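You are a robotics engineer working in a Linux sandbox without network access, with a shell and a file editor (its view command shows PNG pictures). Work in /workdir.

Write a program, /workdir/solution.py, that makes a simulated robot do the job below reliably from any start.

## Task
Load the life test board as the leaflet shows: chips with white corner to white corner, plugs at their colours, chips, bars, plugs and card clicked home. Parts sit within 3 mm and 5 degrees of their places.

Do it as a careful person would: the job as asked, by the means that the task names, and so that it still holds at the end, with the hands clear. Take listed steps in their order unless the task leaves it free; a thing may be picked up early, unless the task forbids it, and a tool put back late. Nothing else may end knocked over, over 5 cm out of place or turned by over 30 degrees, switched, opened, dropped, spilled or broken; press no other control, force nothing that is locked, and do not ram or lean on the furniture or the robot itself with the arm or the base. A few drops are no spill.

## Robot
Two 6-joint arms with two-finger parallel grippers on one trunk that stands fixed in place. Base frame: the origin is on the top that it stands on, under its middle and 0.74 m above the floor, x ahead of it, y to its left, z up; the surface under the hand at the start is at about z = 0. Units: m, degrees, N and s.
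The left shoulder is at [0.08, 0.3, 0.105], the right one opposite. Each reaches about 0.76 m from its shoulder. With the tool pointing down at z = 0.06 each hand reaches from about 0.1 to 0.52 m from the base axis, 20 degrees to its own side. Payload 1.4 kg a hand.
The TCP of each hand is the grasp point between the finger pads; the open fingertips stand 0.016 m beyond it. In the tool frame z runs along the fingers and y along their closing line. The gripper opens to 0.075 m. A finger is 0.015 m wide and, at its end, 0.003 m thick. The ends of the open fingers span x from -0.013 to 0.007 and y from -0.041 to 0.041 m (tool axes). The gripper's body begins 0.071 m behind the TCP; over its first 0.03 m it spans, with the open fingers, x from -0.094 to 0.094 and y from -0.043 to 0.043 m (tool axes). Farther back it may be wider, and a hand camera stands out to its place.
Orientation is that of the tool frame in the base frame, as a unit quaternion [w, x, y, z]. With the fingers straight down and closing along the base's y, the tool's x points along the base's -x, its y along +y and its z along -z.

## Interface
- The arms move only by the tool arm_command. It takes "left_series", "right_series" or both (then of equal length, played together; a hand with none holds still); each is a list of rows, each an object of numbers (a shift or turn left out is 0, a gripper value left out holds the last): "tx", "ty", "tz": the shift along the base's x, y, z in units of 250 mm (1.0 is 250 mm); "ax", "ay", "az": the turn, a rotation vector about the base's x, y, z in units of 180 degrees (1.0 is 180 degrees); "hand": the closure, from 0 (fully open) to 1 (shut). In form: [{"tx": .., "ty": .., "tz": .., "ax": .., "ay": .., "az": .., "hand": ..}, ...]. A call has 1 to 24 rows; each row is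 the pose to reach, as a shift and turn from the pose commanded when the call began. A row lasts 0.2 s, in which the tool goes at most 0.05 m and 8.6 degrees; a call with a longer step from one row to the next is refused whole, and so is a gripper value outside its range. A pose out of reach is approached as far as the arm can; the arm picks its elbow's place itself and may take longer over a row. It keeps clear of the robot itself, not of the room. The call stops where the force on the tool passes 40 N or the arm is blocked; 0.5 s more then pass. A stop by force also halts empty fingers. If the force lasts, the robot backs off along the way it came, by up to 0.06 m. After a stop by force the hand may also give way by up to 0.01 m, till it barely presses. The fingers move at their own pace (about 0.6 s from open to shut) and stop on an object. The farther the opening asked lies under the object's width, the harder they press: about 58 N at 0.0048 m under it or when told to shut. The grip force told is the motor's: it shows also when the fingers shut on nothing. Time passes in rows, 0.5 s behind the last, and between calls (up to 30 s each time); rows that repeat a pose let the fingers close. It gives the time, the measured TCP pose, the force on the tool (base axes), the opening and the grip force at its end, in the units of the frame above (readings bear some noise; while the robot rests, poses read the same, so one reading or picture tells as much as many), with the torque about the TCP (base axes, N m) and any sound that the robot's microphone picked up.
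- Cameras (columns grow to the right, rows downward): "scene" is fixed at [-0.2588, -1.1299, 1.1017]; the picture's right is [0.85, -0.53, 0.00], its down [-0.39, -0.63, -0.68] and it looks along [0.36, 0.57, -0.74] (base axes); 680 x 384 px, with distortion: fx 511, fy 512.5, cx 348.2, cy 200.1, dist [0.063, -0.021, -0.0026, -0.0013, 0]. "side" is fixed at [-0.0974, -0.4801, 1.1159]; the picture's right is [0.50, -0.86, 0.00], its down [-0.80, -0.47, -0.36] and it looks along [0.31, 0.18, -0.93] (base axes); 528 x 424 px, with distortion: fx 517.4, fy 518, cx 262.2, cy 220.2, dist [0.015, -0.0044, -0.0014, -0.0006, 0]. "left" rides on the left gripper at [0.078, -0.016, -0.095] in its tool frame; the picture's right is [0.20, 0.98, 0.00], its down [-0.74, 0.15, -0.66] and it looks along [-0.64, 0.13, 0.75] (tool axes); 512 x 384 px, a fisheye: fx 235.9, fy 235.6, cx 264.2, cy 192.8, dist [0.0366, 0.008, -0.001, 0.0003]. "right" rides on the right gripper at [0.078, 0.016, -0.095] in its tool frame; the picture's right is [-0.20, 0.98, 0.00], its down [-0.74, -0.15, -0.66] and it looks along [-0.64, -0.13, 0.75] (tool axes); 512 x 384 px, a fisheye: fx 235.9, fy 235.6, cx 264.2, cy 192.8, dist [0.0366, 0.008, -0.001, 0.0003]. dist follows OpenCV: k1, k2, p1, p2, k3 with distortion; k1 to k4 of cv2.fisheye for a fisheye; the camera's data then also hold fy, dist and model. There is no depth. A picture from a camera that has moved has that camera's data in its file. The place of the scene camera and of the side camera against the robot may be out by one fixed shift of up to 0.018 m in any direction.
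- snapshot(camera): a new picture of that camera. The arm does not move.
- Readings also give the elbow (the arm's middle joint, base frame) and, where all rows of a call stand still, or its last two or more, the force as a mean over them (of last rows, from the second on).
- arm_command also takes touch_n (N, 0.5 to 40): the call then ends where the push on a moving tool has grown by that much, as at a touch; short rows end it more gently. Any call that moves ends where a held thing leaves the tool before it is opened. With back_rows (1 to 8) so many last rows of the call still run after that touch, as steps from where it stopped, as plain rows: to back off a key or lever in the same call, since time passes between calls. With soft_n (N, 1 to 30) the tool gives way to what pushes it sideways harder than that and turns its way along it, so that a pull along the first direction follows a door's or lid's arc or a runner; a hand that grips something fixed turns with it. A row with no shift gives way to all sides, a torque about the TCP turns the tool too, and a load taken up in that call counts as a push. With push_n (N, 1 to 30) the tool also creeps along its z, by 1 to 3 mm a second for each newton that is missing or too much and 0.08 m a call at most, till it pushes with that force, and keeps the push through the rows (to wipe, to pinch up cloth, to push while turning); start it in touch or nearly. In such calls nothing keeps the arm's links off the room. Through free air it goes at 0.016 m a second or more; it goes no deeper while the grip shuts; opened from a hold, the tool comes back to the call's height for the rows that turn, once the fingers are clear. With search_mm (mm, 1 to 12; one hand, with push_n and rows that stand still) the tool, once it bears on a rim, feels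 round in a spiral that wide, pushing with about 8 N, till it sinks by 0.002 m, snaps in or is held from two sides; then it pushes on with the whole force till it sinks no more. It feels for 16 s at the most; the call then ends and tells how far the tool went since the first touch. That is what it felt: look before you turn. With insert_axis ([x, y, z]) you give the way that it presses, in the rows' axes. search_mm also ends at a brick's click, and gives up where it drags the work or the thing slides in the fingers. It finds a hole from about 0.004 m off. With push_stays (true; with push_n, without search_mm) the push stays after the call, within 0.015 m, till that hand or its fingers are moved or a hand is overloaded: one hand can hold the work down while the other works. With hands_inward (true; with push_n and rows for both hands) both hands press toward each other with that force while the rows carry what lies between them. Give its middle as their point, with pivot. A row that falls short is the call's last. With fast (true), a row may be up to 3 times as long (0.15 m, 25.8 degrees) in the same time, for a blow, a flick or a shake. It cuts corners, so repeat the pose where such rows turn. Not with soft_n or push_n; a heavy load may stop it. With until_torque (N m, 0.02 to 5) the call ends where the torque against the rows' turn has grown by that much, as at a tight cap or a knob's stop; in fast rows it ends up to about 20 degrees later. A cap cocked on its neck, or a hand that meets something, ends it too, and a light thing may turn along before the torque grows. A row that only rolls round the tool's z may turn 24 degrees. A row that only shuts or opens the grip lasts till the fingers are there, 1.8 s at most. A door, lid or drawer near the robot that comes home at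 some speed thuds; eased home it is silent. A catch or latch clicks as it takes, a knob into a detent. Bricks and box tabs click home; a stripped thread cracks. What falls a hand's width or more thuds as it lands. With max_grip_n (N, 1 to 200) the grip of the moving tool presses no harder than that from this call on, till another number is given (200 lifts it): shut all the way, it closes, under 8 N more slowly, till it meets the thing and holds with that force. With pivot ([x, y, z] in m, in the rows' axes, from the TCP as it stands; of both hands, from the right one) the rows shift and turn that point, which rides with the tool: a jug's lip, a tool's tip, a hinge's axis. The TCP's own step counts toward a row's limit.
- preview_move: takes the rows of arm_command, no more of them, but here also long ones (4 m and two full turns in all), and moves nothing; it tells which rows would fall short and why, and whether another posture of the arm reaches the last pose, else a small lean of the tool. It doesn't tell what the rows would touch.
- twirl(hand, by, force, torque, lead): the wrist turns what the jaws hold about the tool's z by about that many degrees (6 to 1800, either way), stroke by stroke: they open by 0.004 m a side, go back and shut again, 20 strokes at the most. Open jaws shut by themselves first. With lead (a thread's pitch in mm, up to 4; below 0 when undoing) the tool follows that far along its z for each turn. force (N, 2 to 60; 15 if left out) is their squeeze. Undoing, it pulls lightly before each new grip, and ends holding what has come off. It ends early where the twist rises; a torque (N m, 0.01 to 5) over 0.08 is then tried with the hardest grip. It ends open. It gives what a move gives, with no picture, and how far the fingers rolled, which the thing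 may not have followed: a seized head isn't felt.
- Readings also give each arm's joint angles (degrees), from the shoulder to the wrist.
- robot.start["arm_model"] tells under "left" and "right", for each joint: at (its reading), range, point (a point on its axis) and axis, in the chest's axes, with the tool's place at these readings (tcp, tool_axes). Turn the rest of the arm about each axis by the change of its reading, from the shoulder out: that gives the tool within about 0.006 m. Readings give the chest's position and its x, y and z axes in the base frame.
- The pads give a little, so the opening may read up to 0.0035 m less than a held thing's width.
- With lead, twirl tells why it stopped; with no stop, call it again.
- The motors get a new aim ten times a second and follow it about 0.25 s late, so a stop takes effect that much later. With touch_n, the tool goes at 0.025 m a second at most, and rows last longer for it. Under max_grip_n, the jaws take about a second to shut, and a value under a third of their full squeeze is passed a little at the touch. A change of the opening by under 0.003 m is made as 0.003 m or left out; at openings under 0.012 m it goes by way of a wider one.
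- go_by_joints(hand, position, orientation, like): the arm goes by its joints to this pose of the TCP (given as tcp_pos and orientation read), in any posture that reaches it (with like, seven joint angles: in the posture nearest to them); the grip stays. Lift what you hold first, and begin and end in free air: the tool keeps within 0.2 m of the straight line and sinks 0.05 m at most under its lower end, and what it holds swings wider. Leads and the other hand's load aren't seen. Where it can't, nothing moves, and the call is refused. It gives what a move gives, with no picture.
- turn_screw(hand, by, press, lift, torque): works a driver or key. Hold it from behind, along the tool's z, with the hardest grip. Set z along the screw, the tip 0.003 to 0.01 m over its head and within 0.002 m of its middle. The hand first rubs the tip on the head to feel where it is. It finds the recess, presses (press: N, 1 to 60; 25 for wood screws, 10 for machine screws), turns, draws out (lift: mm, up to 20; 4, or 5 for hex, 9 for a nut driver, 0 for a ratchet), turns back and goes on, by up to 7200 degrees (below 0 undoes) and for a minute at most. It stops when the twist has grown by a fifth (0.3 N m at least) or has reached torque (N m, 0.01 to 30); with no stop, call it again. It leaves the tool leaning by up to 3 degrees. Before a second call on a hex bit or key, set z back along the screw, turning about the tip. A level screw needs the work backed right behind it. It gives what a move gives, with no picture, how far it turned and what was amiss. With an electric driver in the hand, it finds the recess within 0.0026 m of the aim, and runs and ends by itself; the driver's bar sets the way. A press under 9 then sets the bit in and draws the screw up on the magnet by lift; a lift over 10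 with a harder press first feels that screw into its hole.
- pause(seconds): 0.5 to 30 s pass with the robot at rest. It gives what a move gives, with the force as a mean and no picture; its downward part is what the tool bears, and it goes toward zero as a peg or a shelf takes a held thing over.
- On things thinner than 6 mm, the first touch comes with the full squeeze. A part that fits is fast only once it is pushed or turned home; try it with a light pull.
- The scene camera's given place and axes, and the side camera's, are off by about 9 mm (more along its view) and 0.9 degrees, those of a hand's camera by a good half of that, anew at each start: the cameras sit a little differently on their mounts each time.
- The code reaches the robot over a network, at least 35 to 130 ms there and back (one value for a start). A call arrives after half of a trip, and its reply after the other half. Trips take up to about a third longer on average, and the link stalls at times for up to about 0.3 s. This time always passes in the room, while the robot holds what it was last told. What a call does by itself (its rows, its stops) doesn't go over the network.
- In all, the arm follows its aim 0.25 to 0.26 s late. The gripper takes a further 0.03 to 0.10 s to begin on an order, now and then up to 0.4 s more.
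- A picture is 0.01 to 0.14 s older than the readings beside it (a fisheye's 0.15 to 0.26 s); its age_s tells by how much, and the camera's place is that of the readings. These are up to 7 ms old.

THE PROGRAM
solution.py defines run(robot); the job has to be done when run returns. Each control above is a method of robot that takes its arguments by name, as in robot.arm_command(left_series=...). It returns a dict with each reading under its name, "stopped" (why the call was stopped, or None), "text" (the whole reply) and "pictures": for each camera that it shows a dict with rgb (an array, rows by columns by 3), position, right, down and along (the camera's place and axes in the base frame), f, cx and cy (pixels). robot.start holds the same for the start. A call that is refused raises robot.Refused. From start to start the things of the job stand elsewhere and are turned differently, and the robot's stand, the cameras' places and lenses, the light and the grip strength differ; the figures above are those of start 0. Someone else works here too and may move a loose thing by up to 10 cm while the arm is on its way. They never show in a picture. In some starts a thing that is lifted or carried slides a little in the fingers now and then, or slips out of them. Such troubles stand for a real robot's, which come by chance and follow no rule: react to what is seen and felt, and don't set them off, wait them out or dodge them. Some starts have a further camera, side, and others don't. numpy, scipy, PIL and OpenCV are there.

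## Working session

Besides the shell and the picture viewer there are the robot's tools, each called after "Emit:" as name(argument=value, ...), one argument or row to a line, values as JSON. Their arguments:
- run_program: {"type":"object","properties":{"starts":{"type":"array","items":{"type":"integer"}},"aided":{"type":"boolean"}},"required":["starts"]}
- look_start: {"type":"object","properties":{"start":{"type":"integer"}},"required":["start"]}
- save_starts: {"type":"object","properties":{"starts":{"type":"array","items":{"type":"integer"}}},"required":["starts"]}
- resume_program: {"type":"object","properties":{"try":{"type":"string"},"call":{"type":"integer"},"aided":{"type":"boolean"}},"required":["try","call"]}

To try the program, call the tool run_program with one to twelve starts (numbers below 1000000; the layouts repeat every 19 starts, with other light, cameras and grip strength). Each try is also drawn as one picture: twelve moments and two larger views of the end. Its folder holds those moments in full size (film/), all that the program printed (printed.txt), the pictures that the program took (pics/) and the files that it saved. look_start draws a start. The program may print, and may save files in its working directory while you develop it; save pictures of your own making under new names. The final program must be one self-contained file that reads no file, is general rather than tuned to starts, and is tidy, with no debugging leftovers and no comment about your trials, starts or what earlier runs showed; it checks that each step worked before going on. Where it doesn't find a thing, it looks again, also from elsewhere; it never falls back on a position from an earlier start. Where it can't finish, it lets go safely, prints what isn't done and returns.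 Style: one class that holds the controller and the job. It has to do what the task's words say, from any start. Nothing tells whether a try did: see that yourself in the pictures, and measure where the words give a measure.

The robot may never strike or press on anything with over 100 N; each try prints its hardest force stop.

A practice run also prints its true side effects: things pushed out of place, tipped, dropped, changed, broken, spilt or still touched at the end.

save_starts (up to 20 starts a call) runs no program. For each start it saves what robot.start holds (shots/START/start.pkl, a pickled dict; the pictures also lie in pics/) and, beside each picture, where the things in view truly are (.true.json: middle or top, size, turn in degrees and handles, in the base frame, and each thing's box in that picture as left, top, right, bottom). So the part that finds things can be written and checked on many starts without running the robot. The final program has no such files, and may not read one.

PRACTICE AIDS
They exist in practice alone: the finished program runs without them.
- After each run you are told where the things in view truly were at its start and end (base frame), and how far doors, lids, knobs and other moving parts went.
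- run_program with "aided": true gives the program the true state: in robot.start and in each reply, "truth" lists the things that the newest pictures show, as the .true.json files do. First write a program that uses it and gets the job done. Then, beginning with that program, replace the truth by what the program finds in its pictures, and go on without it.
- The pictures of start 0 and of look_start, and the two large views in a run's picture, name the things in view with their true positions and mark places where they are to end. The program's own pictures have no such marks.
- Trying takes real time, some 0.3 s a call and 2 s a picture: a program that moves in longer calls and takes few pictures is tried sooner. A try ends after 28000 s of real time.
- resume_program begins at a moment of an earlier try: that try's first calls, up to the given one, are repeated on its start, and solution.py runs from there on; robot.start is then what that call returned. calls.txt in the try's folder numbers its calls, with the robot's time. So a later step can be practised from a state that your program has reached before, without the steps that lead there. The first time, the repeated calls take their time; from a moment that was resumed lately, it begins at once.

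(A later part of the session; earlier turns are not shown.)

```bash
cd /workdir && cat src/f_arm.py src/g_map.py src/o_plan.py
```

```text
# ---------------------------------------------------------------- the arms

SHOULDERS = {"left": np.array([0.06, 0.3, 0.105]), "right": np.array([0.06, -0.3, 0.105])}
JOINT_RANGE = np.array([[-146, -88, 2, -88, 2, -118], [146, 118, 175, 88, 178, 118]])
JOINT_FRICTION = np.array([0.2, 0.45, 0.38, 0.4, 0.38, 0.32])   # how far a moving joint trails its aim
# How an arm differs from its readings: six joint offsets, four sags, the foot's shift (mm) and the foot's tilt.
USUAL_TERMS = np.array([0, 0, 0, 0, 0, 0, 0.5, 0, 0.5, 0, 0, 0, -2, 0, -0.8])
TERM_SPREADS = np.array([1, 0.6, 0.6, 2.5, 1.5, 3.5, 0.4, 0.2, 0.4, 0.4, 15, 15, 5, 0.4, 0.4])
UPPER_ARM, FOREARM, FOREARM_RISE, WRIST_DROP = 0.264, 0.245, 0.06, 0.074
JOINT_STIFFNESS = np.array([80, 80, 80, 10, 10, 10]) * DEG      # N m for a degree
TRAVEL_HEIGHT = 0.15
DOWN = turn("y", 180)
FLANGE = DOWN @ shift(0.044, 0, 0.1663)


def links(side, angles):
    """The frames of the elbow, the wrist and the tool."""
    q = np.moveaxis(np.asarray(angles), -1, 0)
    shoulder = shift(*SHOULDERS[side]) @ turn("z", q[0]) @ shift(0.02) @ turn("y", q[1])
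    elbow = shoulder @ shift(0, 0, UPPER_ARM) @ turn("y", q[2] - 90)
    wrist = elbow @ shift(FOREARM, 0, FOREARM_RISE) @ turn("y", q[3] - 90)
    return elbow, wrist, wrist @ shift(0, 0, -WRIST_DROP) @ turn("x", 90 - q[4]) @ turn("z", -q[5]) @ FLANGE


def tool_at(side, angles):
    return links(side, angles)[2]


def angles_for(side, tool):
    """The joint angles that give a pose of the tool, and how far the elbow stays from being stretched."""
    flange = shift(*-SHOULDERS[side]) @ tool @ inverse(FLANGE)
    swing = np.arctan2(flange[..., 1, 3], flange[..., 0, 3]) / DEG
    m = turn("z", -swing) @ flange
    pitch = np.arctan2(m[..., 0, 2], m[..., 2, 2])
    out, up = m[..., 0, 3] + WRIST_DROP * np.sin(pitch) - 0.02, m[..., 2, 3] + WRIST_DROP * np.cos(pitch)
    lower = np.hypot(FOREARM, FOREARM_RISE)
    bend = np.arccos(np.clip((out ** 2 + up ** 2 - UPPER_ARM ** 2 - lower ** 2) / (2 * UPPER_ARM * lower), -1, 1))
    lift = (np.arctan2(out, up) - np.arctan2(lower * np.sin(bend), UPPER_ARM + lower * np.cos(bend))) / DEG
    elbow = (bend + np.arctan2(FOREARM_RISE, FOREARM)) / DEG
    angles = np.stack([swing, lift, elbow, pitch / DEG + 180 - lift - elbow,
                       90 + np.arcsin(np.clip(m[..., 1, 2], -1, 1)) / DEG,
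                       -np.arctan2(m[..., 1, 0], m[..., 1, 1]) / DEG], -1)
    return angles, (bend / DEG - 14) / 2


def jacobian(side, angles, point=np.eye(4)):
    """Shift and turn in the base's axes of a point that rides with the tool, for a degree of each joint."""
    here = tool_at(side, angles) @ point
    moved = tool_at(side, angles + 0.01 * np.eye(6)) @ point
    turns = Rotation.from_matrix(moved[:, :3, :3] @ here[:3, :3].T).as_rotvec()
    return np.c_[moved[:, :3, 3] - here[:3, 3], turns].T / 0.01


def joint_errors(terms, angles):
    """True minus read joint angles: an offset for each joint, and the sag of four joints under the arm's weight."""
    q = np.moveaxis(angles, -1, 0) * DEG
    pitch, forearm = q[1] + q[2] + q[3] - np.pi, np.sin(q[1] + q[2])
    loads = np.stack([np.sin(q[1]) + 0.6 * forearm - 1, forearm - 1, -np.sin(pitch), -np.cos(q[4])], -1)
    errors = np.zeros(np.shape(angles)) + terms[:6]
    errors[..., 1:5] += terms[6:10] * loads
    return errors


def footing(arm):
    """How an arm's foot is shifted and tilted against the readings' frame."""
    shoulder, terms = SHOULDERS[arm.side], arm.terms
    return shift(*shoulder + terms[10:13] * MM) @ turn("x", terms[13]) @ turn("y", terms[14]) @ shift(*-shoulder)


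def true_tool(arm, motors):
    return footing(arm) @ tool_at(arm.side, motors + joint_errors(arm.terms, motors))


def motors_for(arm, tool):
    """The motors' angles that truly give a pose of the tool, and how far they stay from their limits."""
    angles, stretch = angles_for(arm.side, inverse(footing(arm)) @ tool)
    motors = angles - joint_errors(arm.terms, angles - joint_errors(arm.terms, angles))
    return motors, np.minimum(np.minimum(motors - JOINT_RANGE[0], JOINT_RANGE[1] - motors).min(-1), stretch)


def hand_pose(position, yaw, pitch=0.0):
    """A tool pose: fingers down and camera behind them at no yaw; with pitch the fingers point ahead."""
    return pose(position=position) @ turn("z", yaw) @ turn("y", -np.asarray(pitch)) @ DOWN


def ring_point(side, swing, radius, height):
    """A point at a bearing and a distance from an arm's foot."""
    return (shift(*SHOULDERS[side][:2], height) @ turn("z", swing) @ shift(radius))[..., :3, 3]


def lookout(arm, swing, radius):
    """A posture that looks out over the table from above everything on it."""
    return motors_for(arm, hand_pose(ring_point(arm.side, swing, radius, 0.155), swing))[0]


# ---------------------------------------------------------------- what stands in the way

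CELL, MAP_CORNER, MAP_SIZE = 2 * MM, np.array([-0.4, -1.0]), (620, 1000)
FREE, UNSEEN, TAKEN = 1, 0, -1      # what is known of a cell of the table
HOLDER_TOP = 12 * MM                # the height of whatever else takes a cell
MAST = [disc(0, 0, 96, 0, 45, "dark", 16), disc(0, 0, 60, 0, 110, "dark"), box(-110, 0, 250, 40, 0, 900, "dark")]
LEAFLET_STEPS = [box(0, 10 * step, 436, 208 - 20 * step, 0, 28 * (step + 1), "paper") for step in range(10)]
HAND_BULK = np.float32(skin([box(-42, 0, 110, 88, -110, -66, "dark"), box(-87, 0, 20, 88, -66, -56, "dark"),
                             disc(-44, 0, 80, -270, -110, "dark"), box(40, 0, 64, 50, -110, -80, "dark"),
                             box(83, 0, 24, 56, -125, -101, "dark")], 24))


@lru_cache(maxsize=None)
def finger_skin(opening, spacing=5):
    return np.float32(skin(finger_solids(1, opening) + finger_solids(-1, opening), spacing))


def cells(points):
    index = ((points[..., :2] - np.float32(MAP_CORNER)) / CELL).astype(np.int32)
    return np.clip(index[..., 0], 0, MAP_SIZE[0] - 1), np.clip(index[..., 1], 0, MAP_SIZE[1] - 1)


@lru_cache(maxsize=None)
def cell_points():
    x, y = np.meshgrid(*(MAP_CORNER[k] + CELL * (np.arange(MAP_SIZE[k]) + 0.5) for k in (0, 1)), indexing="ij")
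    return np.float32(np.stack([x, y, 0 * x], -1))


def paint_cells(grid, points, value):
    """Fills the cells under the hull of points."""
    cv2.fillConvexPoly(grid, cv2.convexHull(np.c_[cells(points)[::-1]]), float(value))
    return grid


def height_maps(ground, lumps):
    """The height of things over each cell, widened by 2, 14 and 30 mm. Each lump is the corners of a solid."""
    heights = np.float32(ground == TAKEN) * np.float32(HOLDER_TOP)
    for corners in sorted(lumps, key=lambda corners: corners[:, 2].max()):
        paint_cells(heights, corners, corners[:, 2].max())
    widened = []
    for step in range(15):
        heights = cv2.dilate(heights, cv2.getStructuringElement(cv2.MORPH_CROSS if step % 2 else cv2.MORPH_RECT, (3, 3)))
        widened.append(heights)
    return Record(tight=widened[0], wide=widened[6], far=widened[14])


def clearance(tools, points, heights):
    """For each pose of a stack, how high the lowest of the points stays over the things under it."""
    least = np.zeros(len(tools))
    for first in range(0, len(tools), 2000):
        moved = apply(np.float32(tools[first:first + 2000]), points)
        least[first:first + 2000] = (moved[..., 2] - heights[cells(moved)]).min(-1)
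    return least


def arm_lumps(arm, motors):
    """An idle arm as columns."""
    elbow, wrist, tool = links(arm.side, motors)
    post = disc(0, 0, 130, 0, 900, "dark").corners
    joints = [SHOULDERS[arm.side], elbow[:3, 3], wrist[:3, 3]]
    return [np.r_[post + a, post + b] for a, b in zip(joints, joints[1:])] + [
        apply(tool, np.r_[HAND_BULK, finger_skin(75)]) + (0, 0, 0.5)]


def self_room(arm, motors):
    """How far the hand stays from the zone ahead of its own upper arm that the robot keeps it out of."""
    elbow, _, tool = links(arm.side, motors)
    upper_arm = elbow @ turn("y", 90 - motors[..., 2]) @ shift(0.059, 0, -UPPER_ARM - 0.088)
    x, y, z = apply(np.float32(inverse(upper_arm) @ tool), np.r_[HAND_BULK, finger_skin(40, 12)]).T
    return np.sqrt(x.clip(0) ** 2 + y ** 2 + z.clip(None, 0) ** 2).min(0) - 0.012


def work_costs(arm, tools, openings, maps, lift=0.035):
    """What it costs to come down to poses of the tool and work there; infinite where the arm can't."""
    openings, costs = np.broadcast_to(openings, tools.shape[:-2]), np.full(tools.shape[:-2], np.inf)
    able = (tools[..., 2, 2] < -0.55) & (np.linalg.norm(tools[..., :3, 3] - SHOULDERS[arm.side], axis=-1) < 0.72)
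    motors, spare = motors_for(arm, tools[able])
    spare = np.minimum(spare, motors_for(arm, shift(z=lift) @ tools[able])[1] + 1)
    able[able] = spare > 2
    tools, openings, motors, spare = tools[able], openings[able], motors[spare > 2], spare[spare > 2]
    room, tips = clearance(tools, HAND_BULK, maps.wide), np.zeros(len(tools))
    wrists = links(arm.side, motors)[1]
    room = np.minimum(room, clearance(wrists, np.float32([[0, 0, -0.03], [-0.06, 0, -0.03]]), maps.far))
    close = np.linalg.norm(tools[:, :2, 3] - SHOULDERS[arm.side][:2], axis=1) < 0.28
    room[close] = np.minimum(room[close], self_room(arm, motors[close]) / 2)
    for opening in np.unique(openings):
        chosen = (openings == opening) & (room > 3 * MM)
        tips[chosen] = clearance(tools[chosen], finger_skin(round(opening), 5 if len(tools) < 3000 else 40), maps.tight)
    tilt = np.arccos(-tools[:, 2, 2].clip(-1, 1)) / DEG
    price = (tilt / 30) ** 2 + 4 / spare + 6 * MM / np.maximum(room, MM) + (motors[:, 5] / 150) ** 2
    price[tips > MM] += 0.5 * (clearance(tools[tips > MM], HAND_BULK, maps.far) < 0)
    costs[able] = np.where(tips > MM, price, np.inf)
    return costs


def way_cost(arm, start, end, reach, maps):
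    """The price of passing near things on a straight move of the joints. `reach` are the fingers' and load's points."""
    motors = np.linspace(start, end, int(np.abs(end - start).max() / 1.5) + 2)
    tools, points, own = true_tool(arm, motors), np.r_[reach, HAND_BULK], self_room(arm, motors)
    if min(clearance(tools, points, maps.tight).min(), own.min()) < -2 * MM:
        return np.inf
    return (np.clip(20 - np.minimum(clearance(tools, points, maps.wide), own / 2) / MM, 0, 40) * 0.5
            + np.clip(15 - clearance(tools, points, maps.far) / MM, 0, 40) * 0.05).sum()


def route(arm, start, goal, reach, maps):
    """The postures to pass on the cheapest way to a goal, or None."""
    swing, radius, roll = combinations(np.arange(-140, 141, 20), (0.2, 0.3), (start[5], goal[5], 0))
    tools = [hand_pose(ring_point(arm.side, swing, radius, TRAVEL_HEIGHT), swing - roll)]
    for end in true_tool(arm, np.array([start, goal])):
        level = hand_pose(end[:3, 3], np.arctan2(-end[0, 1], end[1, 1]) / DEG)
        tools += [shift(z=np.array([0.02, 0.04, 0.07, 0.1])) @ tool for tool in (end, between(end, level, 0.5), level)]
    tools = np.concatenate(tools)
    motors, spare = motors_for(arm, tools)
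    nodes = np.r_[[start, goal], motors[(spare > 1) & (clearance(tools, np.r_[reach, HAND_BULK], maps.wide) > 0)]]
    costs = np.linalg.norm((nodes[:, None] - nodes) * (1, 1, 1, 0.6, 0.5, 0.4), axis=-1) + 5
    checked = np.zeros(costs.shape, bool)
    while True:
        before, path = dijkstra(costs, indices=1, return_predecessors=True)[1], [0]
        while path[-1] > 1 or len(path) == 1:
            path.append(before[path[-1]])
        if path[-1] < 0:
            return None
        unchecked = [(i, j) for i, j in zip(path, path[1:]) if not checked[i, j]]
        if not unchecked:
            return nodes[path[1:]]
        for i, j in unchecked:
            costs[i, j] = costs[j, i] = costs[i, j] + way_cost(arm, nodes[i], nodes[j], reach, maps)
            checked[i, j] = checked[j, i] = True


PICK_GAP, RELEASE_GAP = 18, 8       # millimetres by which the fingers stand wider than the part


def pick_poses(part):
    """The poses, openings and prices to take a part with: square on, or askew so that the fingers turn it."""
    skews, gaps = np.array([0, 0, 15, -15, 30, -30, 45, -45])[:, None], np.array([PICK_GAP] + [10] * 7)[:, None]
    tools = part.place @ part.kind.grips
    tips = pose(position=apply(tools, np.array([MM, 0, 0.016])))
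    openings = (part.kind.widths + 15 * np.abs(np.sin(skews * DEG))) / np.cos(skews * DEG) + gaps
    prices = part.kind.prices + (PICK_GAP - gaps) / 8 + np.abs(skews) / 4 + np.where(openings > 75, np.inf, 0)
    return tips @ turn("z", skews) @ inverse(tips) @ tools, openings.clip(0, 75).round(), prices


    # ------------------------------------------------------------ planning

    def lumps(self, moving=None):
        """The solids of everything on the table but the arms and a part that is about to be moved."""
        groups = [(MAST, np.eye(4)), (BOARD.solids, self.board), (LEAFLET_STEPS, self.leaflet)]
        groups += [(part.kind.shape.solids, part.place) for part in self.parts if part is not moving]
        return [apply(place, solid.corners) for solids, place in groups if place is not None for solid in solids]

    def maps(self, arm, moving=None, parked=True):
        """What stands in an arm's way, with the other arm parked or where it is."""
        other = self.arms[arm is self.arms[0]]
        idle = arm_lumps(other, other.parking if parked else self.motors(other))
        return height_maps(self.ground, self.lumps(moving) + idle)

    def free_places(self, part):
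        """Poses for a part on bare table, well inside the area that the job's things stand on."""
        heights = height_maps(self.ground, self.lumps(part)).tight
        bare = paint_cells(np.zeros(MAP_SIZE, np.uint8), self.work_area, 1) & (self.ground == FREE) & (heights == 0)
        room = cv2.distanceTransform(bare, cv2.DIST_L2, 5) * CELL
        x, y = combinations(np.arange(0.05, 0.55, 0.035), np.arange(-0.7, 0.7, 0.035))
        spots = np.c_[x, y][room[cells(np.c_[x, y])] > np.abs(part.kind.skin[:, :2]).max() + 0.022]
        rests = np.array([rest for rest in part.kind.rests if apply(rest, part.kind.skin)[:, 2].min() < MM])
        spots = spots[np.argsort(np.linalg.norm(spots - self.board[:2, 3], axis=1))[:70]]
        yaws = turn("z", np.arange(0, 360, 30))
        return (shift(*spots.T)[:, None, None] @ yaws[:, None] @ rests).reshape(-1, 4, 4)

    def free_seats(self, kind):
        taken = [part.seat[:3, 3] for part in self.parts if part.kind is kind and part.seat is not None]
        seats = kind.seats
        if kind.name.endswith("plug"):
            seats = [seats[linear_sum_assignment(-self.labels)[1][[plug.name for plug in PLUGS].index(kind.name)]]]
        return [seat for seat in seats if all(np.linalg.norm(seat[:3, 3] - other) > 0.01 for other in taken)]

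    def plan(self, part):
        """The next move of a loose or held part: the arm, the grip, and a seat or a place to regrip it at."""
        kind, maps = part.kind, [self.maps(arm, part) for arm in self.arms]
        tools, widths, held = kind.grips, kind.widths, [arm.held is part for arm in self.arms]

        def costs(poses, openings):
            prices = np.array([work_costs(arm, poses, openings, its) for arm, its in zip(self.arms, maps)])
            return prices + self.setbacks * self.chance.random(prices.shape)

        if any(held):
            tools, widths, starts = np.r_[tools, [part.grip]], np.r_[widths, part.width], None
            picks = np.full((2, 1, len(tools)), np.inf)
            picks[held, 0, -1] = 0
        else:
            starts, openings, prices = pick_poses(part)
            variants = costs(starts, openings) + prices
            picks = variants.min(1, keepdims=True)
        seats = (np.array(self.free_seats(kind))[:, None] @ kind.twins).reshape(-1, 4, 4)
        seated = 2 * costs(self.board @ shift(z=kind.entry) @ seats[:, None] @ tools, widths + RELEASE_GAP)
        if any(held) and part.failures > 1:
            seated[..., -1] = np.inf
        onward, spots = seated, self.free_places(part) if (picks + seated).min() > REGRIP_PRICE else []
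        if len(spots):
            holds = costs(np.float32(spots[:, None]) @ np.float32(tools), widths + PICK_GAP)
            detours = REGRIP_PRICE + 2 * np.linalg.norm(spots[:, :3, 3] - (part.place + self.board)[:3, 3] / 2, axis=1)
            for _ in range(2):
                ways = (holds + onward.min(1, keepdims=True))[..., :len(kind.grips)] + kind.prices
                onward = np.concatenate([seated, holds + (ways.min((0, 2)) + detours)[:, None]], 1)
        total = picks + onward
        side, goal, grip = np.unravel_index(total.argmin(), total.shape)
        move = Record(price=total.min(), arm=self.arms[side], grip=tools[grip], width=widths[grip],
                      seat=seats[goal] if goal < len(seats) else None,
                      place=self.board @ seats[goal] if goal < len(seats) else spots[goal - len(seats)])
        if starts is not None:
            variant = variants[side, :, grip].argmin()
            move.start, move.opening = inverse(part.place) @ starts[variant, grip], openings[variant, grip]
        return move
```

```bash
cd /workdir && cat src/n_see.py src/e_search.py; cat dev/trace.py
```

```text
    # ------------------------------------------------------------ seeing

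    def find_mount(self, arm, picture):
        """Finds where a hand's camera sits from the fingers in its picture."""
        given = inverse(self.read_tool(arm)) @ camera_place(picture)
        fingers = fit(make_view(picture, camera_place(picture)), hand_shape(round(self.opening(arm))), inverse(given),
                      spread(5, 0.5), reaches=(20, 15, 10, 8, 6, 4, 3, 3, 2, 2, 1.5))
        arm.mount = inverse(fingers.place) if fingers.matched > 0.5 else given

    def view_of(self, picture, arm=None):
        """A picture made ready, with the fingers masked."""
        view = make_view(picture, self.tool(arm) @ arm.mount if arm else camera_place(picture))
        view.arm, view.motors = arm, arm and self.motors(arm)
        view.blockers = [(hand_shape(round(self.opening(arm))), inverse(arm.mount))] if arm else []
        view.open = view.usable * ~outline_mask(view, view.blockers, 2)
        return view

    @staticmethod
    def load_in(view):
        """The part in the fingers, as a scene in the camera's frame."""
        part = view.arm and view.arm.held
        return [(part.kind.shape, inverse(part.grip @ view.arm.mount))] if part else []

    def look(self, arm):
        self.reading = self.robot.pause(seconds=0.5)
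        return self.view_of(self.robot.snapshot(camera=arm.side)["pictures"][arm.side], arm)

    def loaded(self, board):
        """The parts that sit on the board, as a scene."""
        return [(part.kind.shape, board @ part.seat) for part in self.parts if part.seat is not None]

    def sight_board(self, view, rough=False):
        """Fits the board in a hand's picture and keeps that for the calibration. Gives its pose as seen, or None."""
        place = find_large([view], "board", places_round(self.board, 0.04, 8))[0] if rough else self.board
        place, reaches = inverse(view.place) @ place, (10, 8, 6, 4, 3, 2, 2, 1.5)
        found = fit(view, BOARD, place, spread(10, 2), self.loaded(place) + self.load_in(view), reaches)
        if found.count < 80 or found.matched < 0.55:
            return None
        doubt = 4 * np.linalg.inv(found.information + np.diag(spread(100, 30) ** -2)) + np.diag(spread(0.8, 0.2) ** 2)
        self.sightings.append(Record(arm=view.arm, motors=view.motors, place=view.arm.mount @ found.place,
                                     weight=np.linalg.cholesky(np.linalg.inv(doubt)).T))
        x, y = combinations(np.linspace(-10, 10, 5), (-2, 0, 2))
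        pixels = project(view, apply(found.place @ shift(np.array(STATIONS) * MM), np.c_[x, y + LABEL_Y, 0 * x + PCB] * MM))
        if not self.loaded(place) + self.load_in(view):
            self.labels += [sample(view.shares[PAINT_CODES[kind.paint]] * view.open, pixels).mean(1) for kind in PLUGS]
        return view.place @ found.place

    def calibrate(self, views=()):
        """Fits the board's place and the arms' errors to the sightings of the board, and corrects views by them."""
        start, groups = self.board, []
        for arm in self.arms:
            own = [s for s in self.sightings if s.arm is arm]
            own = own[:10] + own[10:][-30:]
            groups.append([np.array([getattr(s, key) for s in own]) for key in ("motors", "place", "weight")])

        def misfits(values):
            self.board, errors = start @ shift(*values[:2] * MM) @ turn("z", values[2]), [values[:3] / 30]
            for arm, terms, (motors, places, weights) in zip(self.arms, values[3:].reshape(2, -1), groups):
                arm.terms = terms
                at_first = (true_tool(arm, arm.first) - tool_at(arm.side, arm.first))[:3, 3]
                errors += [(terms - USUAL_TERMS) / TERM_SPREADS, at_first / (3 * MM)]
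                if len(motors):
                    gaps = to_twist(inverse(true_tool(arm, motors) @ places) @ self.board)
                    errors.append((weights @ gaps[..., None]).ravel())
            return np.concatenate(errors)

        guess = np.concatenate([np.zeros(3)] + [arm.terms for arm in self.arms])
        misfits(least_squares(misfits, guess, loss="soft_l1", f_scale=2, max_nfev=25).x)
        for view in views:
            if view.arm:
                view.place = true_tool(view.arm, view.motors) @ view.arm.mount

    def things_in(self, view, kind=None):
        """The board, the leaflet and the parts, but for the loose ones of a kind, as a scene in the camera's frame."""
        things = [(BOARD, self.board), (LEAFLET, self.leaflet)]
        things += [(part.kind.shape, part.place) for part in self.others(kind)]
        return [(body, inverse(view.place) @ place) for body, place in things if place is not None] + self.load_in(view)

    def loose(self, kind):
        return [part for part in self.parts if part.kind is kind and part.seat is None]

    def others(self, kind):
        return [part for part in self.parts if part.kind is not kind or part.seat is not None]

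    def take_stock(self, views, kind):
        """Looks for the loose parts of a kind, the nearest patches of its paint first."""
        parts = [part for part in self.loose(kind) if not any(in_plain_sight(view, part) for view in views)]
        wanted, patches = len(self.free_seats(kind)), [(blob, view) for view in views for blob in blobs(view, kind)]
        for blob, view in sorted(patches, key=lambda patch: patch[0].distance):
            sure = [(kind.shape, inverse(view.place) @ part.place) for part in parts if part.score > SURE]
            depth = cast(self.things_in(view, kind) + sure, rays_of(view, blob.pixel + NEIGHBOURS)).depth.min()
            found = len(sure) < wanted and depth > blob.distance + 0.015 and find_part(view, kind, blob, kind.rests)
            if found and found.score > DOUBTFUL:
                score = found.score - max(0, blob.distance - 0.3) / 3
                parts.append(Record(kind=kind, place=found.place, score=score, seat=None))
        kept = []
        for part in sorted(parts, key=lambda part: -part.score):
            if all(np.linalg.norm(middle_of(part) - middle_of(other)) > 0.025 for other in kept):
                kept.append(part)
        self.parts = self.others(kind) + kept[:wanted]

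    def map_ground(self, view):
        """Marks the cells that a hand's picture shows as bare table or as taken by something dark."""
        low, high = np.sort(np.array(cells(view.place[:3, 3] + np.array([[-0.42], [0.42]]))).T, axis=0)
        window = np.s_[low[0]:high[0], low[1]:high[1]]
        unknown = view.open * ~outline_mask(view, self.things_in(view), 3)
        bare, dark = False, True
        for height in (0, 9 * MM):
            points = cell_points()[window] + np.float32([0, 0, height])
            steep = unit(points - np.float32(view.place[:3, 3]))[..., 2] < -0.55
            pixels = project(view, apply(np.float32(inverse(view.place)), points))
            bare = bare | steep & (sample(view.shares[PAINT_CODES["table"]] * view.open, pixels) > 0.6)
            dark = dark & steep & (sample(view.shares[PAINT_CODES["dark"]] * unknown, pixels) > 0.5)
        self.ground[window][cv2.morphologyEx(np.uint8(dark), cv2.MORPH_OPEN, np.ones((5, 5))) > 0] = TAKEN
        self.ground[window][bare] = FREE

    def fixed_views(self):
        names = [name for name in self.robot.start["pictures"] if name not in SHOULDERS]
        return [self.view_of(self.robot.snapshot(camera=name)["pictures"][name]) for name in names]

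    def find_leaflet(self, views, places):
        facing = unit(apply(inverse(places), self.board[:3, 3]))[:, 1] < -0.6
        place, score = find_large(views, "leaflet", places[facing])
        self.leaflet = place if score > 0.1 else self.leaflet

    def first_look(self):
        """Finds the board and the leaflet roughly, and draws both hands back to where they can swing freely."""
        pictures = dict(self.robot.start["pictures"])
        for arm in self.arms:
            self.find_mount(arm, pictures[arm.side])
        views = [self.view_of(pictures.pop(arm.side), arm) for arm in self.arms] + [*map(self.view_of, pictures.values())]
        self.board = find_large(views, "board", table_places())[0]
        self.find_leaflet(views, table_places())
        for arm in self.arms:
            self.reset_aim(arm)
            arm.parking = lookout(arm, arm.aim[0], 0.19)
            self.send(arm, [arm.parking], 75)

    def sweep(self, arm, radius):
        """Pictures from round an arm's foot, from its inner side to its outer side, where it then parks."""
        views, maps = [], self.maps(arm, parked=False)
        for swing in np.arange(-100, 100, 32) * np.sign(SHOULDERS[arm.side][1]):
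            for motors in (lookout(arm, swing, radius), lookout(arm, swing, radius - 0.03)):
                if clearance(true_tool(arm, motors[None]), np.r_[HAND_BULK, finger_skin(75)], maps.far) > 0:
                    self.travel(arm, motors, 75)
                    views.append(self.look(arm))
                    arm.parking = motors
                    break
        return views

    def survey(self, radius=0.19):
        """Looks all round, calibrates the arms by the board, and lists the loose parts."""
        views = [view for arm in self.arms for view in self.sweep(arm, radius)]
        known = list(self.sightings)
        for rough in (True, False):
            self.sightings = list(known)
            for view in views:
                self.sight_board(view, rough)
            self.calibrate(views)
        if self.leaflet is not None:
            self.find_leaflet(views, places_round(self.leaflet, 0.04, 8))
        distant = self.fixed_views()
        for kind in KINDS:
            self.take_stock(views + distant, kind)
        for view in views:
            self.map_ground(view)
        self.work_area = np.array([*apply(self.board, BOARD.corners), *SHOULDERS.values(), *map(middle_of, self.parts)])

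# ---------------------------------------------------------------- finding things

SURE, DOUBTFUL = 0.6, 0.42          # scores of a part's fit
NEIGHBOURS = np.array([[0, 0], [2, 0], [-2, 0], [0, 2], [0, -2]])


def outline_mask(view, scene, margin=0):
    """The pixels that shapes cover. `scene` lists (shape, pose in the camera's frame)."""
    mask = np.zeros(view.usable.shape, np.uint8)
    for body, place in scene:
        for solid in body.solids:
            pixels = np.clip(project(view, apply(place, solid.rim)), -2000, 2000)
            cv2.fillConvexPoly(mask, cv2.convexHull(pixels.round().astype(np.int32)), 1)
    return cv2.dilate(mask, np.ones((2 * margin + 1,) * 2, np.uint8)) > 0


def ground_points(view, pixels, height):
    """Where the rays through pixels meet a level."""
    rays = rays_of(view, pixels) @ view.place[:3, :3].T
    return view.place[:3, 3] + rays * (height - view.place[2, 3]) / np.minimum(rays[..., 2:], -1e-3)


def paint_evidence(view, spots, places, alone=0.0):
    """For poses in the camera's frame: up to 1 if the picture shows the paints there, below 0 if it doesn't.

    `alone` is the weight of having only the table or a dark holder round it.
    """
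    if len(spots.paints) < 5 or len(spots.outside) < 5:
        return np.zeros(places.shape[:-2])

    def mean_share(paint, pixels):
        return sample(view.shares[paint], pixels) * sample(view.open, pixels)

    counts, score = np.bincount(spots.paints), 0
    for paint in np.flatnonzero(counts):
        pixels = project(view, apply(places, spots.points[spots.paints == paint]))
        evidence = mean_share(paint, pixels) - 0.5 * mean_share(PAINT_CODES["table"], pixels)
        score = score + evidence.mean(-1) * np.sqrt(counts[paint]) / np.sqrt(counts).sum()
    pixels = project(view, apply(places, spots.outside))
    score = score - mean_share(counts.argmax(), pixels).mean(-1)
    if alone:
        plain = np.maximum(*(sample(view.shares[PAINT_CODES[name]], pixels) for name in ("table", "dark")))
        score = score - alone * (1 - plain).mean(-1)
    return score


def table_places():
    x, y, yaw = combinations(np.arange(-0.15, 0.8, 0.04), np.arange(-0.8, 0.8, 0.04), np.arange(0, 360, 15))
    return shift(x, y) @ turn("z", yaw)


def places_round(places, distance, degrees):
    x, y, yaw = combinations(*[np.linspace(-1, 1, 5)] * 3)
    return (places[..., None, :, :] @ shift(distance * x, distance * y) @ turn("z", degrees * yaw)).reshape(-1, 4, 4)


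@lru_cache(maxsize=None)
def face_spots(name, count):
    """Spots on the face of the board or the leaflet."""
    body, slope = {"board": (BOARD, 0), "leaflet": (LEAFLET, 54.5)}[name]
    lens = Record(focal=np.ones(2) * 500, centre=np.zeros(2), dist=np.zeros(5), fisheye=False)
    return surface_spots(lens, body, inverse(shift(*body.middle) @ turn("x", slope + 180) @ shift(z=-2)), limit=count)


def find_large(views, name, places):
    """The place near one of those given where pictures show the board or the leaflet, and how clearly."""
    for count, keep, step in ((40, 20, 1), (150, 6, 0.3), (400, 1, 0)):
        scores = sum(paint_evidence(view, face_spots(name, count), np.float32(inverse(view.place) @ places))
                     for view in views)
        places = places_round(places[np.argsort(-scores)[:keep]], 0.025 * step, 8 * step)
    return places[0], scores.max()


def blobs(view, kind):
    """Where patches of a kind's paint lie that have about its size."""
    mask = (view.shares[PAINT_CODES[kind.paint]] > 0.5) & (view.open > 0) & (view.bright | (kind.paint != "white"))
    count, _, stats, middles = cv2.connectedComponentsWithStats(cv2.morphologyEx(np.uint8(mask), cv2.MORPH_CLOSE, None))
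    painted = np.vstack([solid.corners for solid in kind.shape.solids if solid.paint == kind.paint])
    sizes, middle = np.sort(np.ptp(painted, axis=0)), painted.mean(0)
    for index in range(1, count):
        spot = ground_points(view, middles[index], apply(kind.rests[0], middle)[2])
        distance = np.linalg.norm(spot - view.place[:3, 3])
        area = stats[index, cv2.CC_STAT_AREA] * (distance / view.focal[0]) ** 2
        if stats[index, cv2.CC_STAT_AREA] > 12 and 0.2 < area / sizes[1:].prod() < 2.5:
            yield Record(pixel=middles[index], middle=middle, spot=spot, distance=distance)


def find_part(view, kind, blob, rests):
    """The best pose of a resting part on a patch of its paint, in the base frame, and how well it fits."""
    x, y = (0.004 + blob.distance * 0.005) * np.array(combinations(*[np.linspace(-1, 1, 5)] * 2))
    back, fits = inverse(view.place), []
    for rest in rests:
        guesses = []
        for yaw in range(0, 180 if abs(rest[2, 2]) > 0.9 and len(kind.twins) > 1 else 360, 18):
            middle = apply(turn("z", yaw) @ rest, blob.middle)
            places = shift(x, y) @ shift(*ground_points(view, blob.pixel, middle[2]) - middle) @ turn("z", yaw) @ rest
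            spots = surface_spots(view, kind.shape, back @ places[len(x) // 2], view.blockers, 150)
            scores = paint_evidence(view, spots, back @ places, 0.5)
            guesses.append((scores.max(), places[scores.argmax()]))
        guesses.sort(key=lambda guess: -guess[0])
        for score, place in guesses[:4]:
            if score > max(0.2, guesses[0][0] - 0.12):
                fits.append(fit_resting(view, kind, place))
                fits[-1].score -= 0.06 * (rest is not rests[0])
    return max(fits, key=lambda found: found.score, default=None)


def fit_resting(view, kind, place, reaches=(5, 4, 3, 2, 2, 1.5)):
    """Refines the pose of a part that rests on a level top."""
    upright = np.abs(place[2, :3]) > 0.7
    back = inverse(view.place)
    found = fit(view, kind.shape, back @ place, spread(np.where(upright, 1, 8), np.where(upright, 12, 1)), (), reaches)
    spots = surface_spots(view, kind.shape, found.place, view.blockers, 600)
    found.paints = float(paint_evidence(view, spots, found.place, 0.5))
    found.score, found.place, found.kind = (found.paints + found.matched) / 2, view.place @ found.place, kind
    return found


def in_plain_sight(view, part):
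    """Whether a picture from near by has a clear view of where a part is thought to be."""
    points = apply(inverse(view.place) @ part.place, part.kind.skin)
    return np.linalg.norm(points[0]) < 0.3 and sample(view.open, project(view, points)).mean() > 0.6


import pickle,time,traceback,sys,functools
np.set_printoptions(precision=2,suppress=True,linewidth=200,legacy='1.25')
LOG=open('trace.txt','a',buffering=1);CALLS=[]
def say(*a): print(re.sub(' +',' ',' '.join(map(str,a))).replace('[ ','[').replace(' ]',']'),file=LOG)
class Rec:
    def __init__(s,r): s.r=r;s.start=r.start;s.Refused=r.Refused;s.n=0;s.t=0;s.f=open('calls.pkl','wb');pickle.dump(dict(r.start),s.f)
    def __getattr__(s,name):
        def call(**k):
            s.n+=1
            try: o=getattr(s.r,name)(**k)
            except s.Refused as e: say('  REFUSED',name,e);pickle.dump((name,k,str(e)),s.f);raise
            pickle.dump((name,k,o),s.f);s.f.flush();s.t=o.get('t',s.t)
            extra={x:y for x,y in o.items() if not x.startswith(('left_','right_','chest')) and 'joints allow' not in x and x not in('t','text','pictures','truth') and y}
            if extra and name!='preview_move': say(f'  #{s.n} {name}',extra)
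            return o
        return call
def tw(m): t=to_twist(m);return np.r_[t[:3]/MM,t[3:]/DEG].round(1)
def wrap(name,after):
    f=getattr(BoardLoader,name)
    def g(self,*a,**k):
        o=f(self,*a,**k);m=after(self,o,*a,**k)
        if m is not None: say(f'#{self.robot.n} t{self.robot.t:.0f} {name}',m)
        return o
    setattr(BoardLoader,name,g)
def where(p): return f"({p[0,3]*1000:.0f},{p[1,3]*1000:.0f},{p[2,3]*1000:.0f},y{np.arctan2(p[1,0],p[0,0])/DEG:.0f})"
def tilt(T): return round(np.arccos(np.clip(-T[2,2],-1,1))/DEG)
wrap('survey',lambda J,o,*a,**k:f"board {where(J.board)} leaflet {where(J.leaflet)} "+' '.join(f"{p.kind.name[:3]}{where(p.place)}{p.score:.2f}" for p in J.parts)+f"\n labels {J.labels.ravel()} terms {J.arms[0].terms} {J.arms[1].terms}")
wrap('plan',lambda J,m,p:f"{p.kind.name} {where(p.place)} price {m.price:.1f} {m.arm.side} "+('held' if m.arm.held else f"skew{apart(m.start,m.grip)[1]:.0f} open{m.opening:.0f}")+f" w{m.width} tilt {tilt(p.place@m.grip)}>{tilt(m.place@m.grip)} to {where(m.place)} {'seat' if m.seat is not None else 'spot'}")
wrap('refind',lambda J,o,v,p:f"moved {o/MM:.1f} {where(p.place)} {p.score:.2f}")
wrap('fit_held',lambda J,o,v,*a:f"{tw(v.arm.held.first_grip@inverse(v.arm.held.grip))} w{J.opening(v.arm):.1f} m{LAST[0].matched:.2f}")
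wrap('over_seat',lambda J,o,a,s:f"{tw(o[1])} m{LAST[0].matched:.2f}")
wrap('check_seated',lambda J,o,a,p:f"{p.kind.name} {tw(o[1])} m{LAST[0].matched:.2f} clicks {J.clicks}")
wrap('push',lambda J,o,a,t,p,f:f"{f}N off {((J.tool(a)-t)[:3,3]/MM).round(1)} F {J.reading[a.side+'_wrist_force']}")
wrap('glide',lambda J,o,a,g,*r,free=True:f"{'free' if free else 'touch'} off {((J.tool(a)-g)[:3,3]/MM).round(1)} rot {tw(inverse(g)@J.tool(a))[3:]} F {J.reading[a.side+'_wrist_force']}")
_rec=BoardLoader.recover
def recover(self):
    e=sys.exc_info();say(f'#{self.robot.n} TROUBLE',repr(e[1])[:200],'<',' '.join(f.name for f in traceback.extract_tb(e[2]) if f.name!='g'));_rec(self)
BoardLoader.recover=recover
LAST=[None];_fit=fit
def fit(*a,**k):
    LAST[0]=_fit(*a,**k);return LAST[0]
def run(robot):
    J=BoardLoader(Rec(robot))
    try: J.do_job()
    except Exception: say(traceback.format_exc());print(traceback.format_exc()[-300:])
    say('END cpu',time.process_time())
```

Emit:
run_program(
  starts=[19,25],
)

```text
start 19: the program ran to its end; ended at 338 s after 279 calls; force stops 0; side effects: lt clamp2 is still touched; picture: runs/014_start19/film.png
truly, at the start (base frame, m): heat sink middle [0.345, 0.092, 0.013], turned -12.0 degrees; heat sink middle [0.1, 0.072, 0.013], turned 66.0 degrees; heat sink middle [0.438, -0.177, 0.013], turned 173.0 degrees; ceramic chip middle [0.219, 0.037, 0.017], turned -92.0 degrees; clamp bar middle [0.289, -0.646, 0.006], turned -89.0 degrees; red load plug middle [0.17, -0.757, 0.007], turned 131.0 degrees; ceramic chip middle [0.216, -0.038, 0.017], turned -92.0 degrees; clamp bar middle [0.275, -0.682, 0.006], turned -90.0 degrees; yellow load plug middle [0.121, -0.496, 0.007], turned -147.0 degrees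; ceramic chip middle [0.213, -0.113, 0.017], turned -92.0 degrees; clamp bar middle [0.248, -0.774, 0.006], turned -112.0 degrees; white load plug middle [0.091, -0.583, 0.007], turned 52.0 degrees; pattern card middle [0.318, -0.57, 0.032], turned -85.0 degrees; board leaflet middle [0.56, -0.46, 0.133], turned -82.0 degrees; card block middle [0.318, -0.569, 0.007], turned -85.0 degrees; chip stand middle [0.216, -0.038, 0.006], turned -92.0 degrees
truly, at the end (base frame, m): heat sink middle [0.256, -0.43, 0.045], turned -90.0 degrees; heat sink middle [0.257, -0.27, 0.047], turned 90.0 degrees; heat sink middle [0.255, -0.35, 0.047], turned 90.0 degrees; ceramic chip middle [0.256, -0.27, 0.029], turned -90.0 degrees; clamp bar middle [0.289, -0.646, 0.006], turned -89.0 degrees; red load plug middle [0.17, -0.757, 0.007], turned 131.0 degrees; ceramic chip middle [0.256, -0.43, 0.028], turned -90.0 degrees; clamp bar middle [0.275, -0.682, 0.006], turned -90.0 degrees; yellow load plug middle [0.121, -0.496, 0.007], turned -147.0 degrees; ceramic chip middle [0.256, -0.35, 0.029], turned -90.0 degrees; clamp bar middle [0.243, -0.753, 0.042], turned -112.0 degrees; white load plug middle [0.091, -0.583, 0.007], turned 52.0 degrees; pattern card middle [0.318, -0.57, 0.032], turned -85.0 degrees; plug carrier middle [0.18, -0.635, 0.005], turned -90.0 degrees; card block middle [0.318, -0.569, 0.007], turned -85.0 degrees; board leaflet middle [0.56, -0.46, 0.133], turned -82.0 degrees

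start 25: the program ran to its end; ended at 1323 s after 900 calls; force stops 0; side effects: none; picture: runs/014_start25/film.png
truly, at the start (base frame, m): heat sink middle [0.368, 0.386, 0.013], turned -139.0 degrees; heat sink middle [0.314, 0.227, 0.013], turned -84.0 degrees; heat sink middle [0.378, -0.048, 0.013], turned -69.0 degrees; ceramic chip middle [0.177, 0.187, 0.017], turned -118.0 degrees; clamp bar middle [0.39, -0.215, 0.006], turned -99.0 degrees; red load plug middle [0.249, -0.404, 0.007], turned -116.0 degrees; ceramic chip middle [0.141, 0.121, 0.017], turned -118.0 degrees; clamp bar middle [0.412, -0.296, 0.006], turned -36.0 degrees; yellow load plug middle [0.137, -0.11, 0.007], turned -95.0 degrees; ceramic chip middle [0.106, 0.055, 0.017], turned -118.0 degrees; clamp bar middle [0.228, -0.5, 0.006], turned 97.0 degrees; white load plug middle [0.085, -0.171, 0.007], turned 29.0 degrees; pattern card middle [0.311, -0.28, 0.032], turned -72.0 degrees; card block middle [0.31, -0.279, 0.007], turned -72.0 degrees; plug carrier middle [0.18, -0.335, 0.005], turned -90.0 degrees; board leaflet middle [0.559, 0.037, 0.133], turned -89.0 degrees
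truly, at the end (base frame, m): heat sink middle [0.257, 0.03, 0.047], turned -89.0 degrees; heat sink middle [0.255, -0.05, 0.04], turned -90.0 degrees; heat sink middle [0.256, -0.129, 0.045], turned -90.0 degrees; ceramic chip middle [0.253, 0.03, 0.03], turned -91.0 degrees; clamp bar middle [0.256, 0.03, 0.066], turned -90.0 degrees; red load plug middle [0.203, 0.027, 0.031], turned 90.0 degrees; ceramic chip middle [0.14, 0.133, 0.017], turned -90.0 degrees; clamp bar middle [0.256, -0.05, 0.064], turned -90.0 degrees; yellow load plug middle [0.126, -0.069, 0.007], turned -52.0 degrees; ceramic chip middle [0.256, -0.13, 0.028], turned -90.0 degrees; clamp bar middle [0.256, -0.13, 0.064], turned 90.0 degrees; white load plug middle [0.085, -0.171, 0.007], turned 29.0 degrees; pattern card middle [0.254, -0.187, 0.051], turned -90.0 degrees; card block middle [0.31, -0.279, 0.007], turned -72.0 degrees; plug carrier middle [0.18, -0.335, 0.005], turned -90.0 degrees; chip stand middle [0.139, 0.123, 0.006], turned -118.0 degrees
```

```bash
cd /workdir && grep -v "glide\|fit_held\|refind" runs/014_start19/trace.txt | cut -c1-260 | head -120
```

```text
#42 t53 survey board (240,-351,0,y-90) leaflet (550,-463,0,y-82) chi(216,-39,11,y-93)0.74 chi(213,-114,11,y-93)0.73 chi(220,34,11,y-93)0.68 hea(345,90,0,y167)0.90 hea(101,66,1,y66)0.87 hea(439,-179,0,y-7)0.75 cla(248,-777,-0,y68)0.72 cla(289,-647,0,y90)0.71 cl
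 labels [0. 0. 6.71 0. 6.57 0. 6.73 0. 0.] terms [0.04 0.5 0.35 4.65 0.17 0.87 0.39 -0. 0.5 0. 20.05 -0.93 -4.16 0.12 -0.62] [-0.09 0.28 -0.14 -2.52 -0.37 0.53 0.47 0. 0.5 0. -10.58 -0.67 -1.19 0.05 -0.85]
#42 t53 plan chip (216,-39,11,y-93) price 1.2 right skew0 open58 w40 tilt 0>0 to (256,-431,22,y-90) seat
#56 t80 plan chip (215,-37,11,y-92) price 0.9 right held w40 tilt 1>1 to (256,-431,22,y-90) seat
#59 t87 over_seat [-2.8 1. 27.5 0.6 1.4 0.1] m0.79
#63 t90 over_seat [1.2 -0.1 11.7 -0.1 -0.5 -0.] m0.78
#68 t94 over_seat [-0.3 0.4 3. 0.4 0.1 0.] m0.72
#71 t96 over_seat [-0.2 0.3 2.2 0.1 0.4 0.2] m0.74
#76 t104 check_seated chip [0.8 -0.2 0.7 -1.7 -0.2 -0.3] m0.77 clicks 0
#80 t109 push 10N off [-0.1 -0.4 -0.3] F [1.1, -1.3, 10.2]
#81 t110 push 18N off [-0.1 -0.4 -0.6] F [-1.5, -0.2, 16.4]
 #82 arm_command {'heard': 'snap'}
#82 t112 push 25N off [-1.3 -1.3 -1.9] F [-0.8, -1.9, 24.7]
#83 t114 push 0N off [-0.5 0.8 -0.6] F [0.6, -0.8, 1.2]
#86 t117 check_seated chip [0.9 -0. -0.7 -0.8 1.2 -0.3] m0.84 clicks 1
#86 t117 plan chip (213,-114,11,y-93) price 2.1 right skew0 open58 w40 tilt 0>0 to (256,-271,22,y-90) seat
#86 TROUBLE Trouble('no clear way') < do_job step pick go_to travel
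#87 t119 plan chip (213,-114,11,y-93) price 4.0 right skew0 open58 w40 tilt 0>0 to (256,-271,22,y-90) seat
#101 t134 plan chip (212,-112,11,y-92) price 2.3 right held w40 tilt 1>0 to (256,-351,22,y-90) seat
#104 t140 over_seat [-2.7 0.1 29.1 0.7 1.2 0.] m0.80
#108 t144 over_seat [0.8 -0.2 12.5 -0.1 -0.3 -0.3] m0.75
#113 t148 over_seat [0. 1.2 2.3 0.5 0.3 -0.] m0.75
#116 t150 over_seat [0.1 1.4 2.4 0.7 -0.4 0.1] m0.71
#118 TROUBLE Trouble('no clear way') < do_job step insert press_home go_to travel
#119 t155 plan chip (220,34,11,y-93) price 2.2 right skew0 open58 w40 tilt 1>0 to (256,-271,22,y-90) seat
#133 t171 plan chip (219,37,11,y-92) price 1.6 right held w40 tilt 2>0 to (256,-271,22,y-90) seat
#136 t176 over_seat [-3.2 0.5 30.4 -0. 1.1 -0.] m0.80
#140 t179 over_seat [0.1 0.5 12.1 -0. -0.2 -0.1] m0.78
#145 t184 over_seat [0. 0.5 1.2 0.6 0.6 -0.2] m0.80
#148 t186 over_seat [0.1 0.5 1.4 0.9 0.3 -0.2] m0.76
#150 TROUBLE Trouble('no clear way') < do_job step insert press_home go_to travel
#151 t191 plan heat sink (345,90,0,y167) price 2.0 right skew0 open62 w44 tilt 14>14 to (256,-431,31,y90) seat
#165 t206 plan heat sink (343,93,0,y168) price 1.3 right held w44 tilt 14>14 to (256,-431,31,y90) seat
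#168 t212 over_seat [-1.1 2.5 63.4 1.6 -0. -0.4] m0.85
#172 t215 over_seat [-0.1 0.2 50. 0.2 -0.1 0.] m0.82
#177 t220 over_seat [0.2 0.1 35.5 0.1 -0.3 0.1] m0.92
#180 t224 over_seat [-0.3 -0.2 0.7 0.2 -0.2 0.1] m0.86
#181 t225 push 0N off [0. 0.2 0.2] F [0.1, 0.2, 2.4]
#183 t226 over_seat [-0.2 -0.1 0.6 0.4 -0.2 0.1] m0.81
#187 t230 check_seated heat sink [-0.4 0. 0.8 0.1 0.2 0.] m0.85 clicks 0
#187 t230 plan heat sink (101,66,1,y66) price 2.4 right skew0 open62 w44 tilt 6>7 to (256,-271,31,y90) seat
#201 t247 plan heat sink (99,73,0,y66) price 1.6 right held w44 tilt 7>7 to (256,-271,31,y90) seat
#204 t252 over_seat [3.5 -7.7 58.1 -0.9 -0.4 -0.2] m0.79
#208 t255 over_seat [0.1 -2.9 48.4 -0.7 0.3 -0.2] m0.90
#213 t260 over_seat [0.5 0.1 36.3 0.2 -0.4 -0.] m0.90
#216 t264 over_seat [-0.1 -0.7 1.8 0.5 -0.1 -0.4] m0.83
#217 t265 push 0N off [-0.4 -0.3 0.4] F [-0.2, 0.8, 2.3]
#219 t266 over_seat [-0.2 -0.7 1.9 0.4 0.1 -0.4] m0.87
#223 t270 check_seated heat sink [-0.1 -0.5 2.3 -0.2 -0.5 -0.4] m0.81 clicks 0
#223 t270 plan heat sink (439,-179,0,y-7) price 2.4 right skew0 open62 w44 tilt 7>7 to (256,-351,31,y-90) seat
#237 t286 plan heat sink (439,-177,1,y-7) price 1.7 right held w44 tilt 8>7 to (256,-351,31,y-90) seat
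#240 t291 over_seat [-2.7 2.7 60.9 -0. 0.4 0.5] m0.86
#244 t294 over_seat [-0.3 -0.4 49.5 -0.2 0.1 -0.1] m0.88
#249 t298 over_seat [-0.2 -0.2 37. 0. 0.2 0.] m0.90
#252 t302 over_seat [0.2 -0.6 1.7 -0.3 0.1 -0.] m0.86
#253 t304 push 0N off [-0.5 -0. 0.5] F [0.6, 0.1, 1.8]
#255 t305 over_seat [0.1 -0.7 1.9 -0.6 0.4 0.] m0.77
#259 t309 check_seated heat sink [0.3 -0.7 2.3 0.3 0.1 -0.1] m0.87 clicks 0
#259 t309 plan clamp bar (248,-777,-0,y68) price 3.2 right skew0 open34 w16 tilt 14>14 to (256,-431,57,y90) seat
#273 t325 plan clamp bar (252,-775,-0,y68) price 1.4 right held w16 tilt 14>14 to (256,-431,57,y90) seat
#273 TROUBLE Trouble('no clear way') < do_job step insert enter go_to travel
#274 t327 plan clamp bar (252,-775,-0,y68) price 2.2 right held w16 tilt 14>14 to (256,-431,57,y90) seat
#274 TROUBLE Trouble('no clear way') < do_job step insert enter go_to travel
#275 t329 plan clamp bar (252,-775,-0,y68) price 8.4 right held w16 tilt 14>14 to (330,-105,0,y90) spot
#275 TROUBLE Trouble('no clear way') < do_job step put_down go_to travel
 #276 arm_command {'right hand out of reach, approached as far as the arm can': 'row 3 (row 3: joint 4 at its end (1 is at the shoulder); short by 0.006 m and 0.0 degrees)'}
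#276 t331 plan clamp bar (252,-775,-0,y68) price 7.6 right held w16 tilt 14>14 to (330,-70,0,y120) spot
#276 TROUBLE Trouble('no clear way') < do_job step put_down go_to travel
#277 t333 plan clamp bar (252,-775,-0,y68) price 9.9 right held w16 tilt 14>14 to (330,-105,0,y60) spot
#277 TROUBLE Trouble('no clear way') < do_job step put_down go_to travel
#278 t335 plan clamp bar (252,-775,-0,y68) price 9.4 right held w16 tilt 14>14 to (330,-105,0,y60) spot
#278 TROUBLE Trouble('no clear way') < do_job step put_down go_to travel
END cpu 48.019313694
```

View /workdir/runs/014_start19/film.png

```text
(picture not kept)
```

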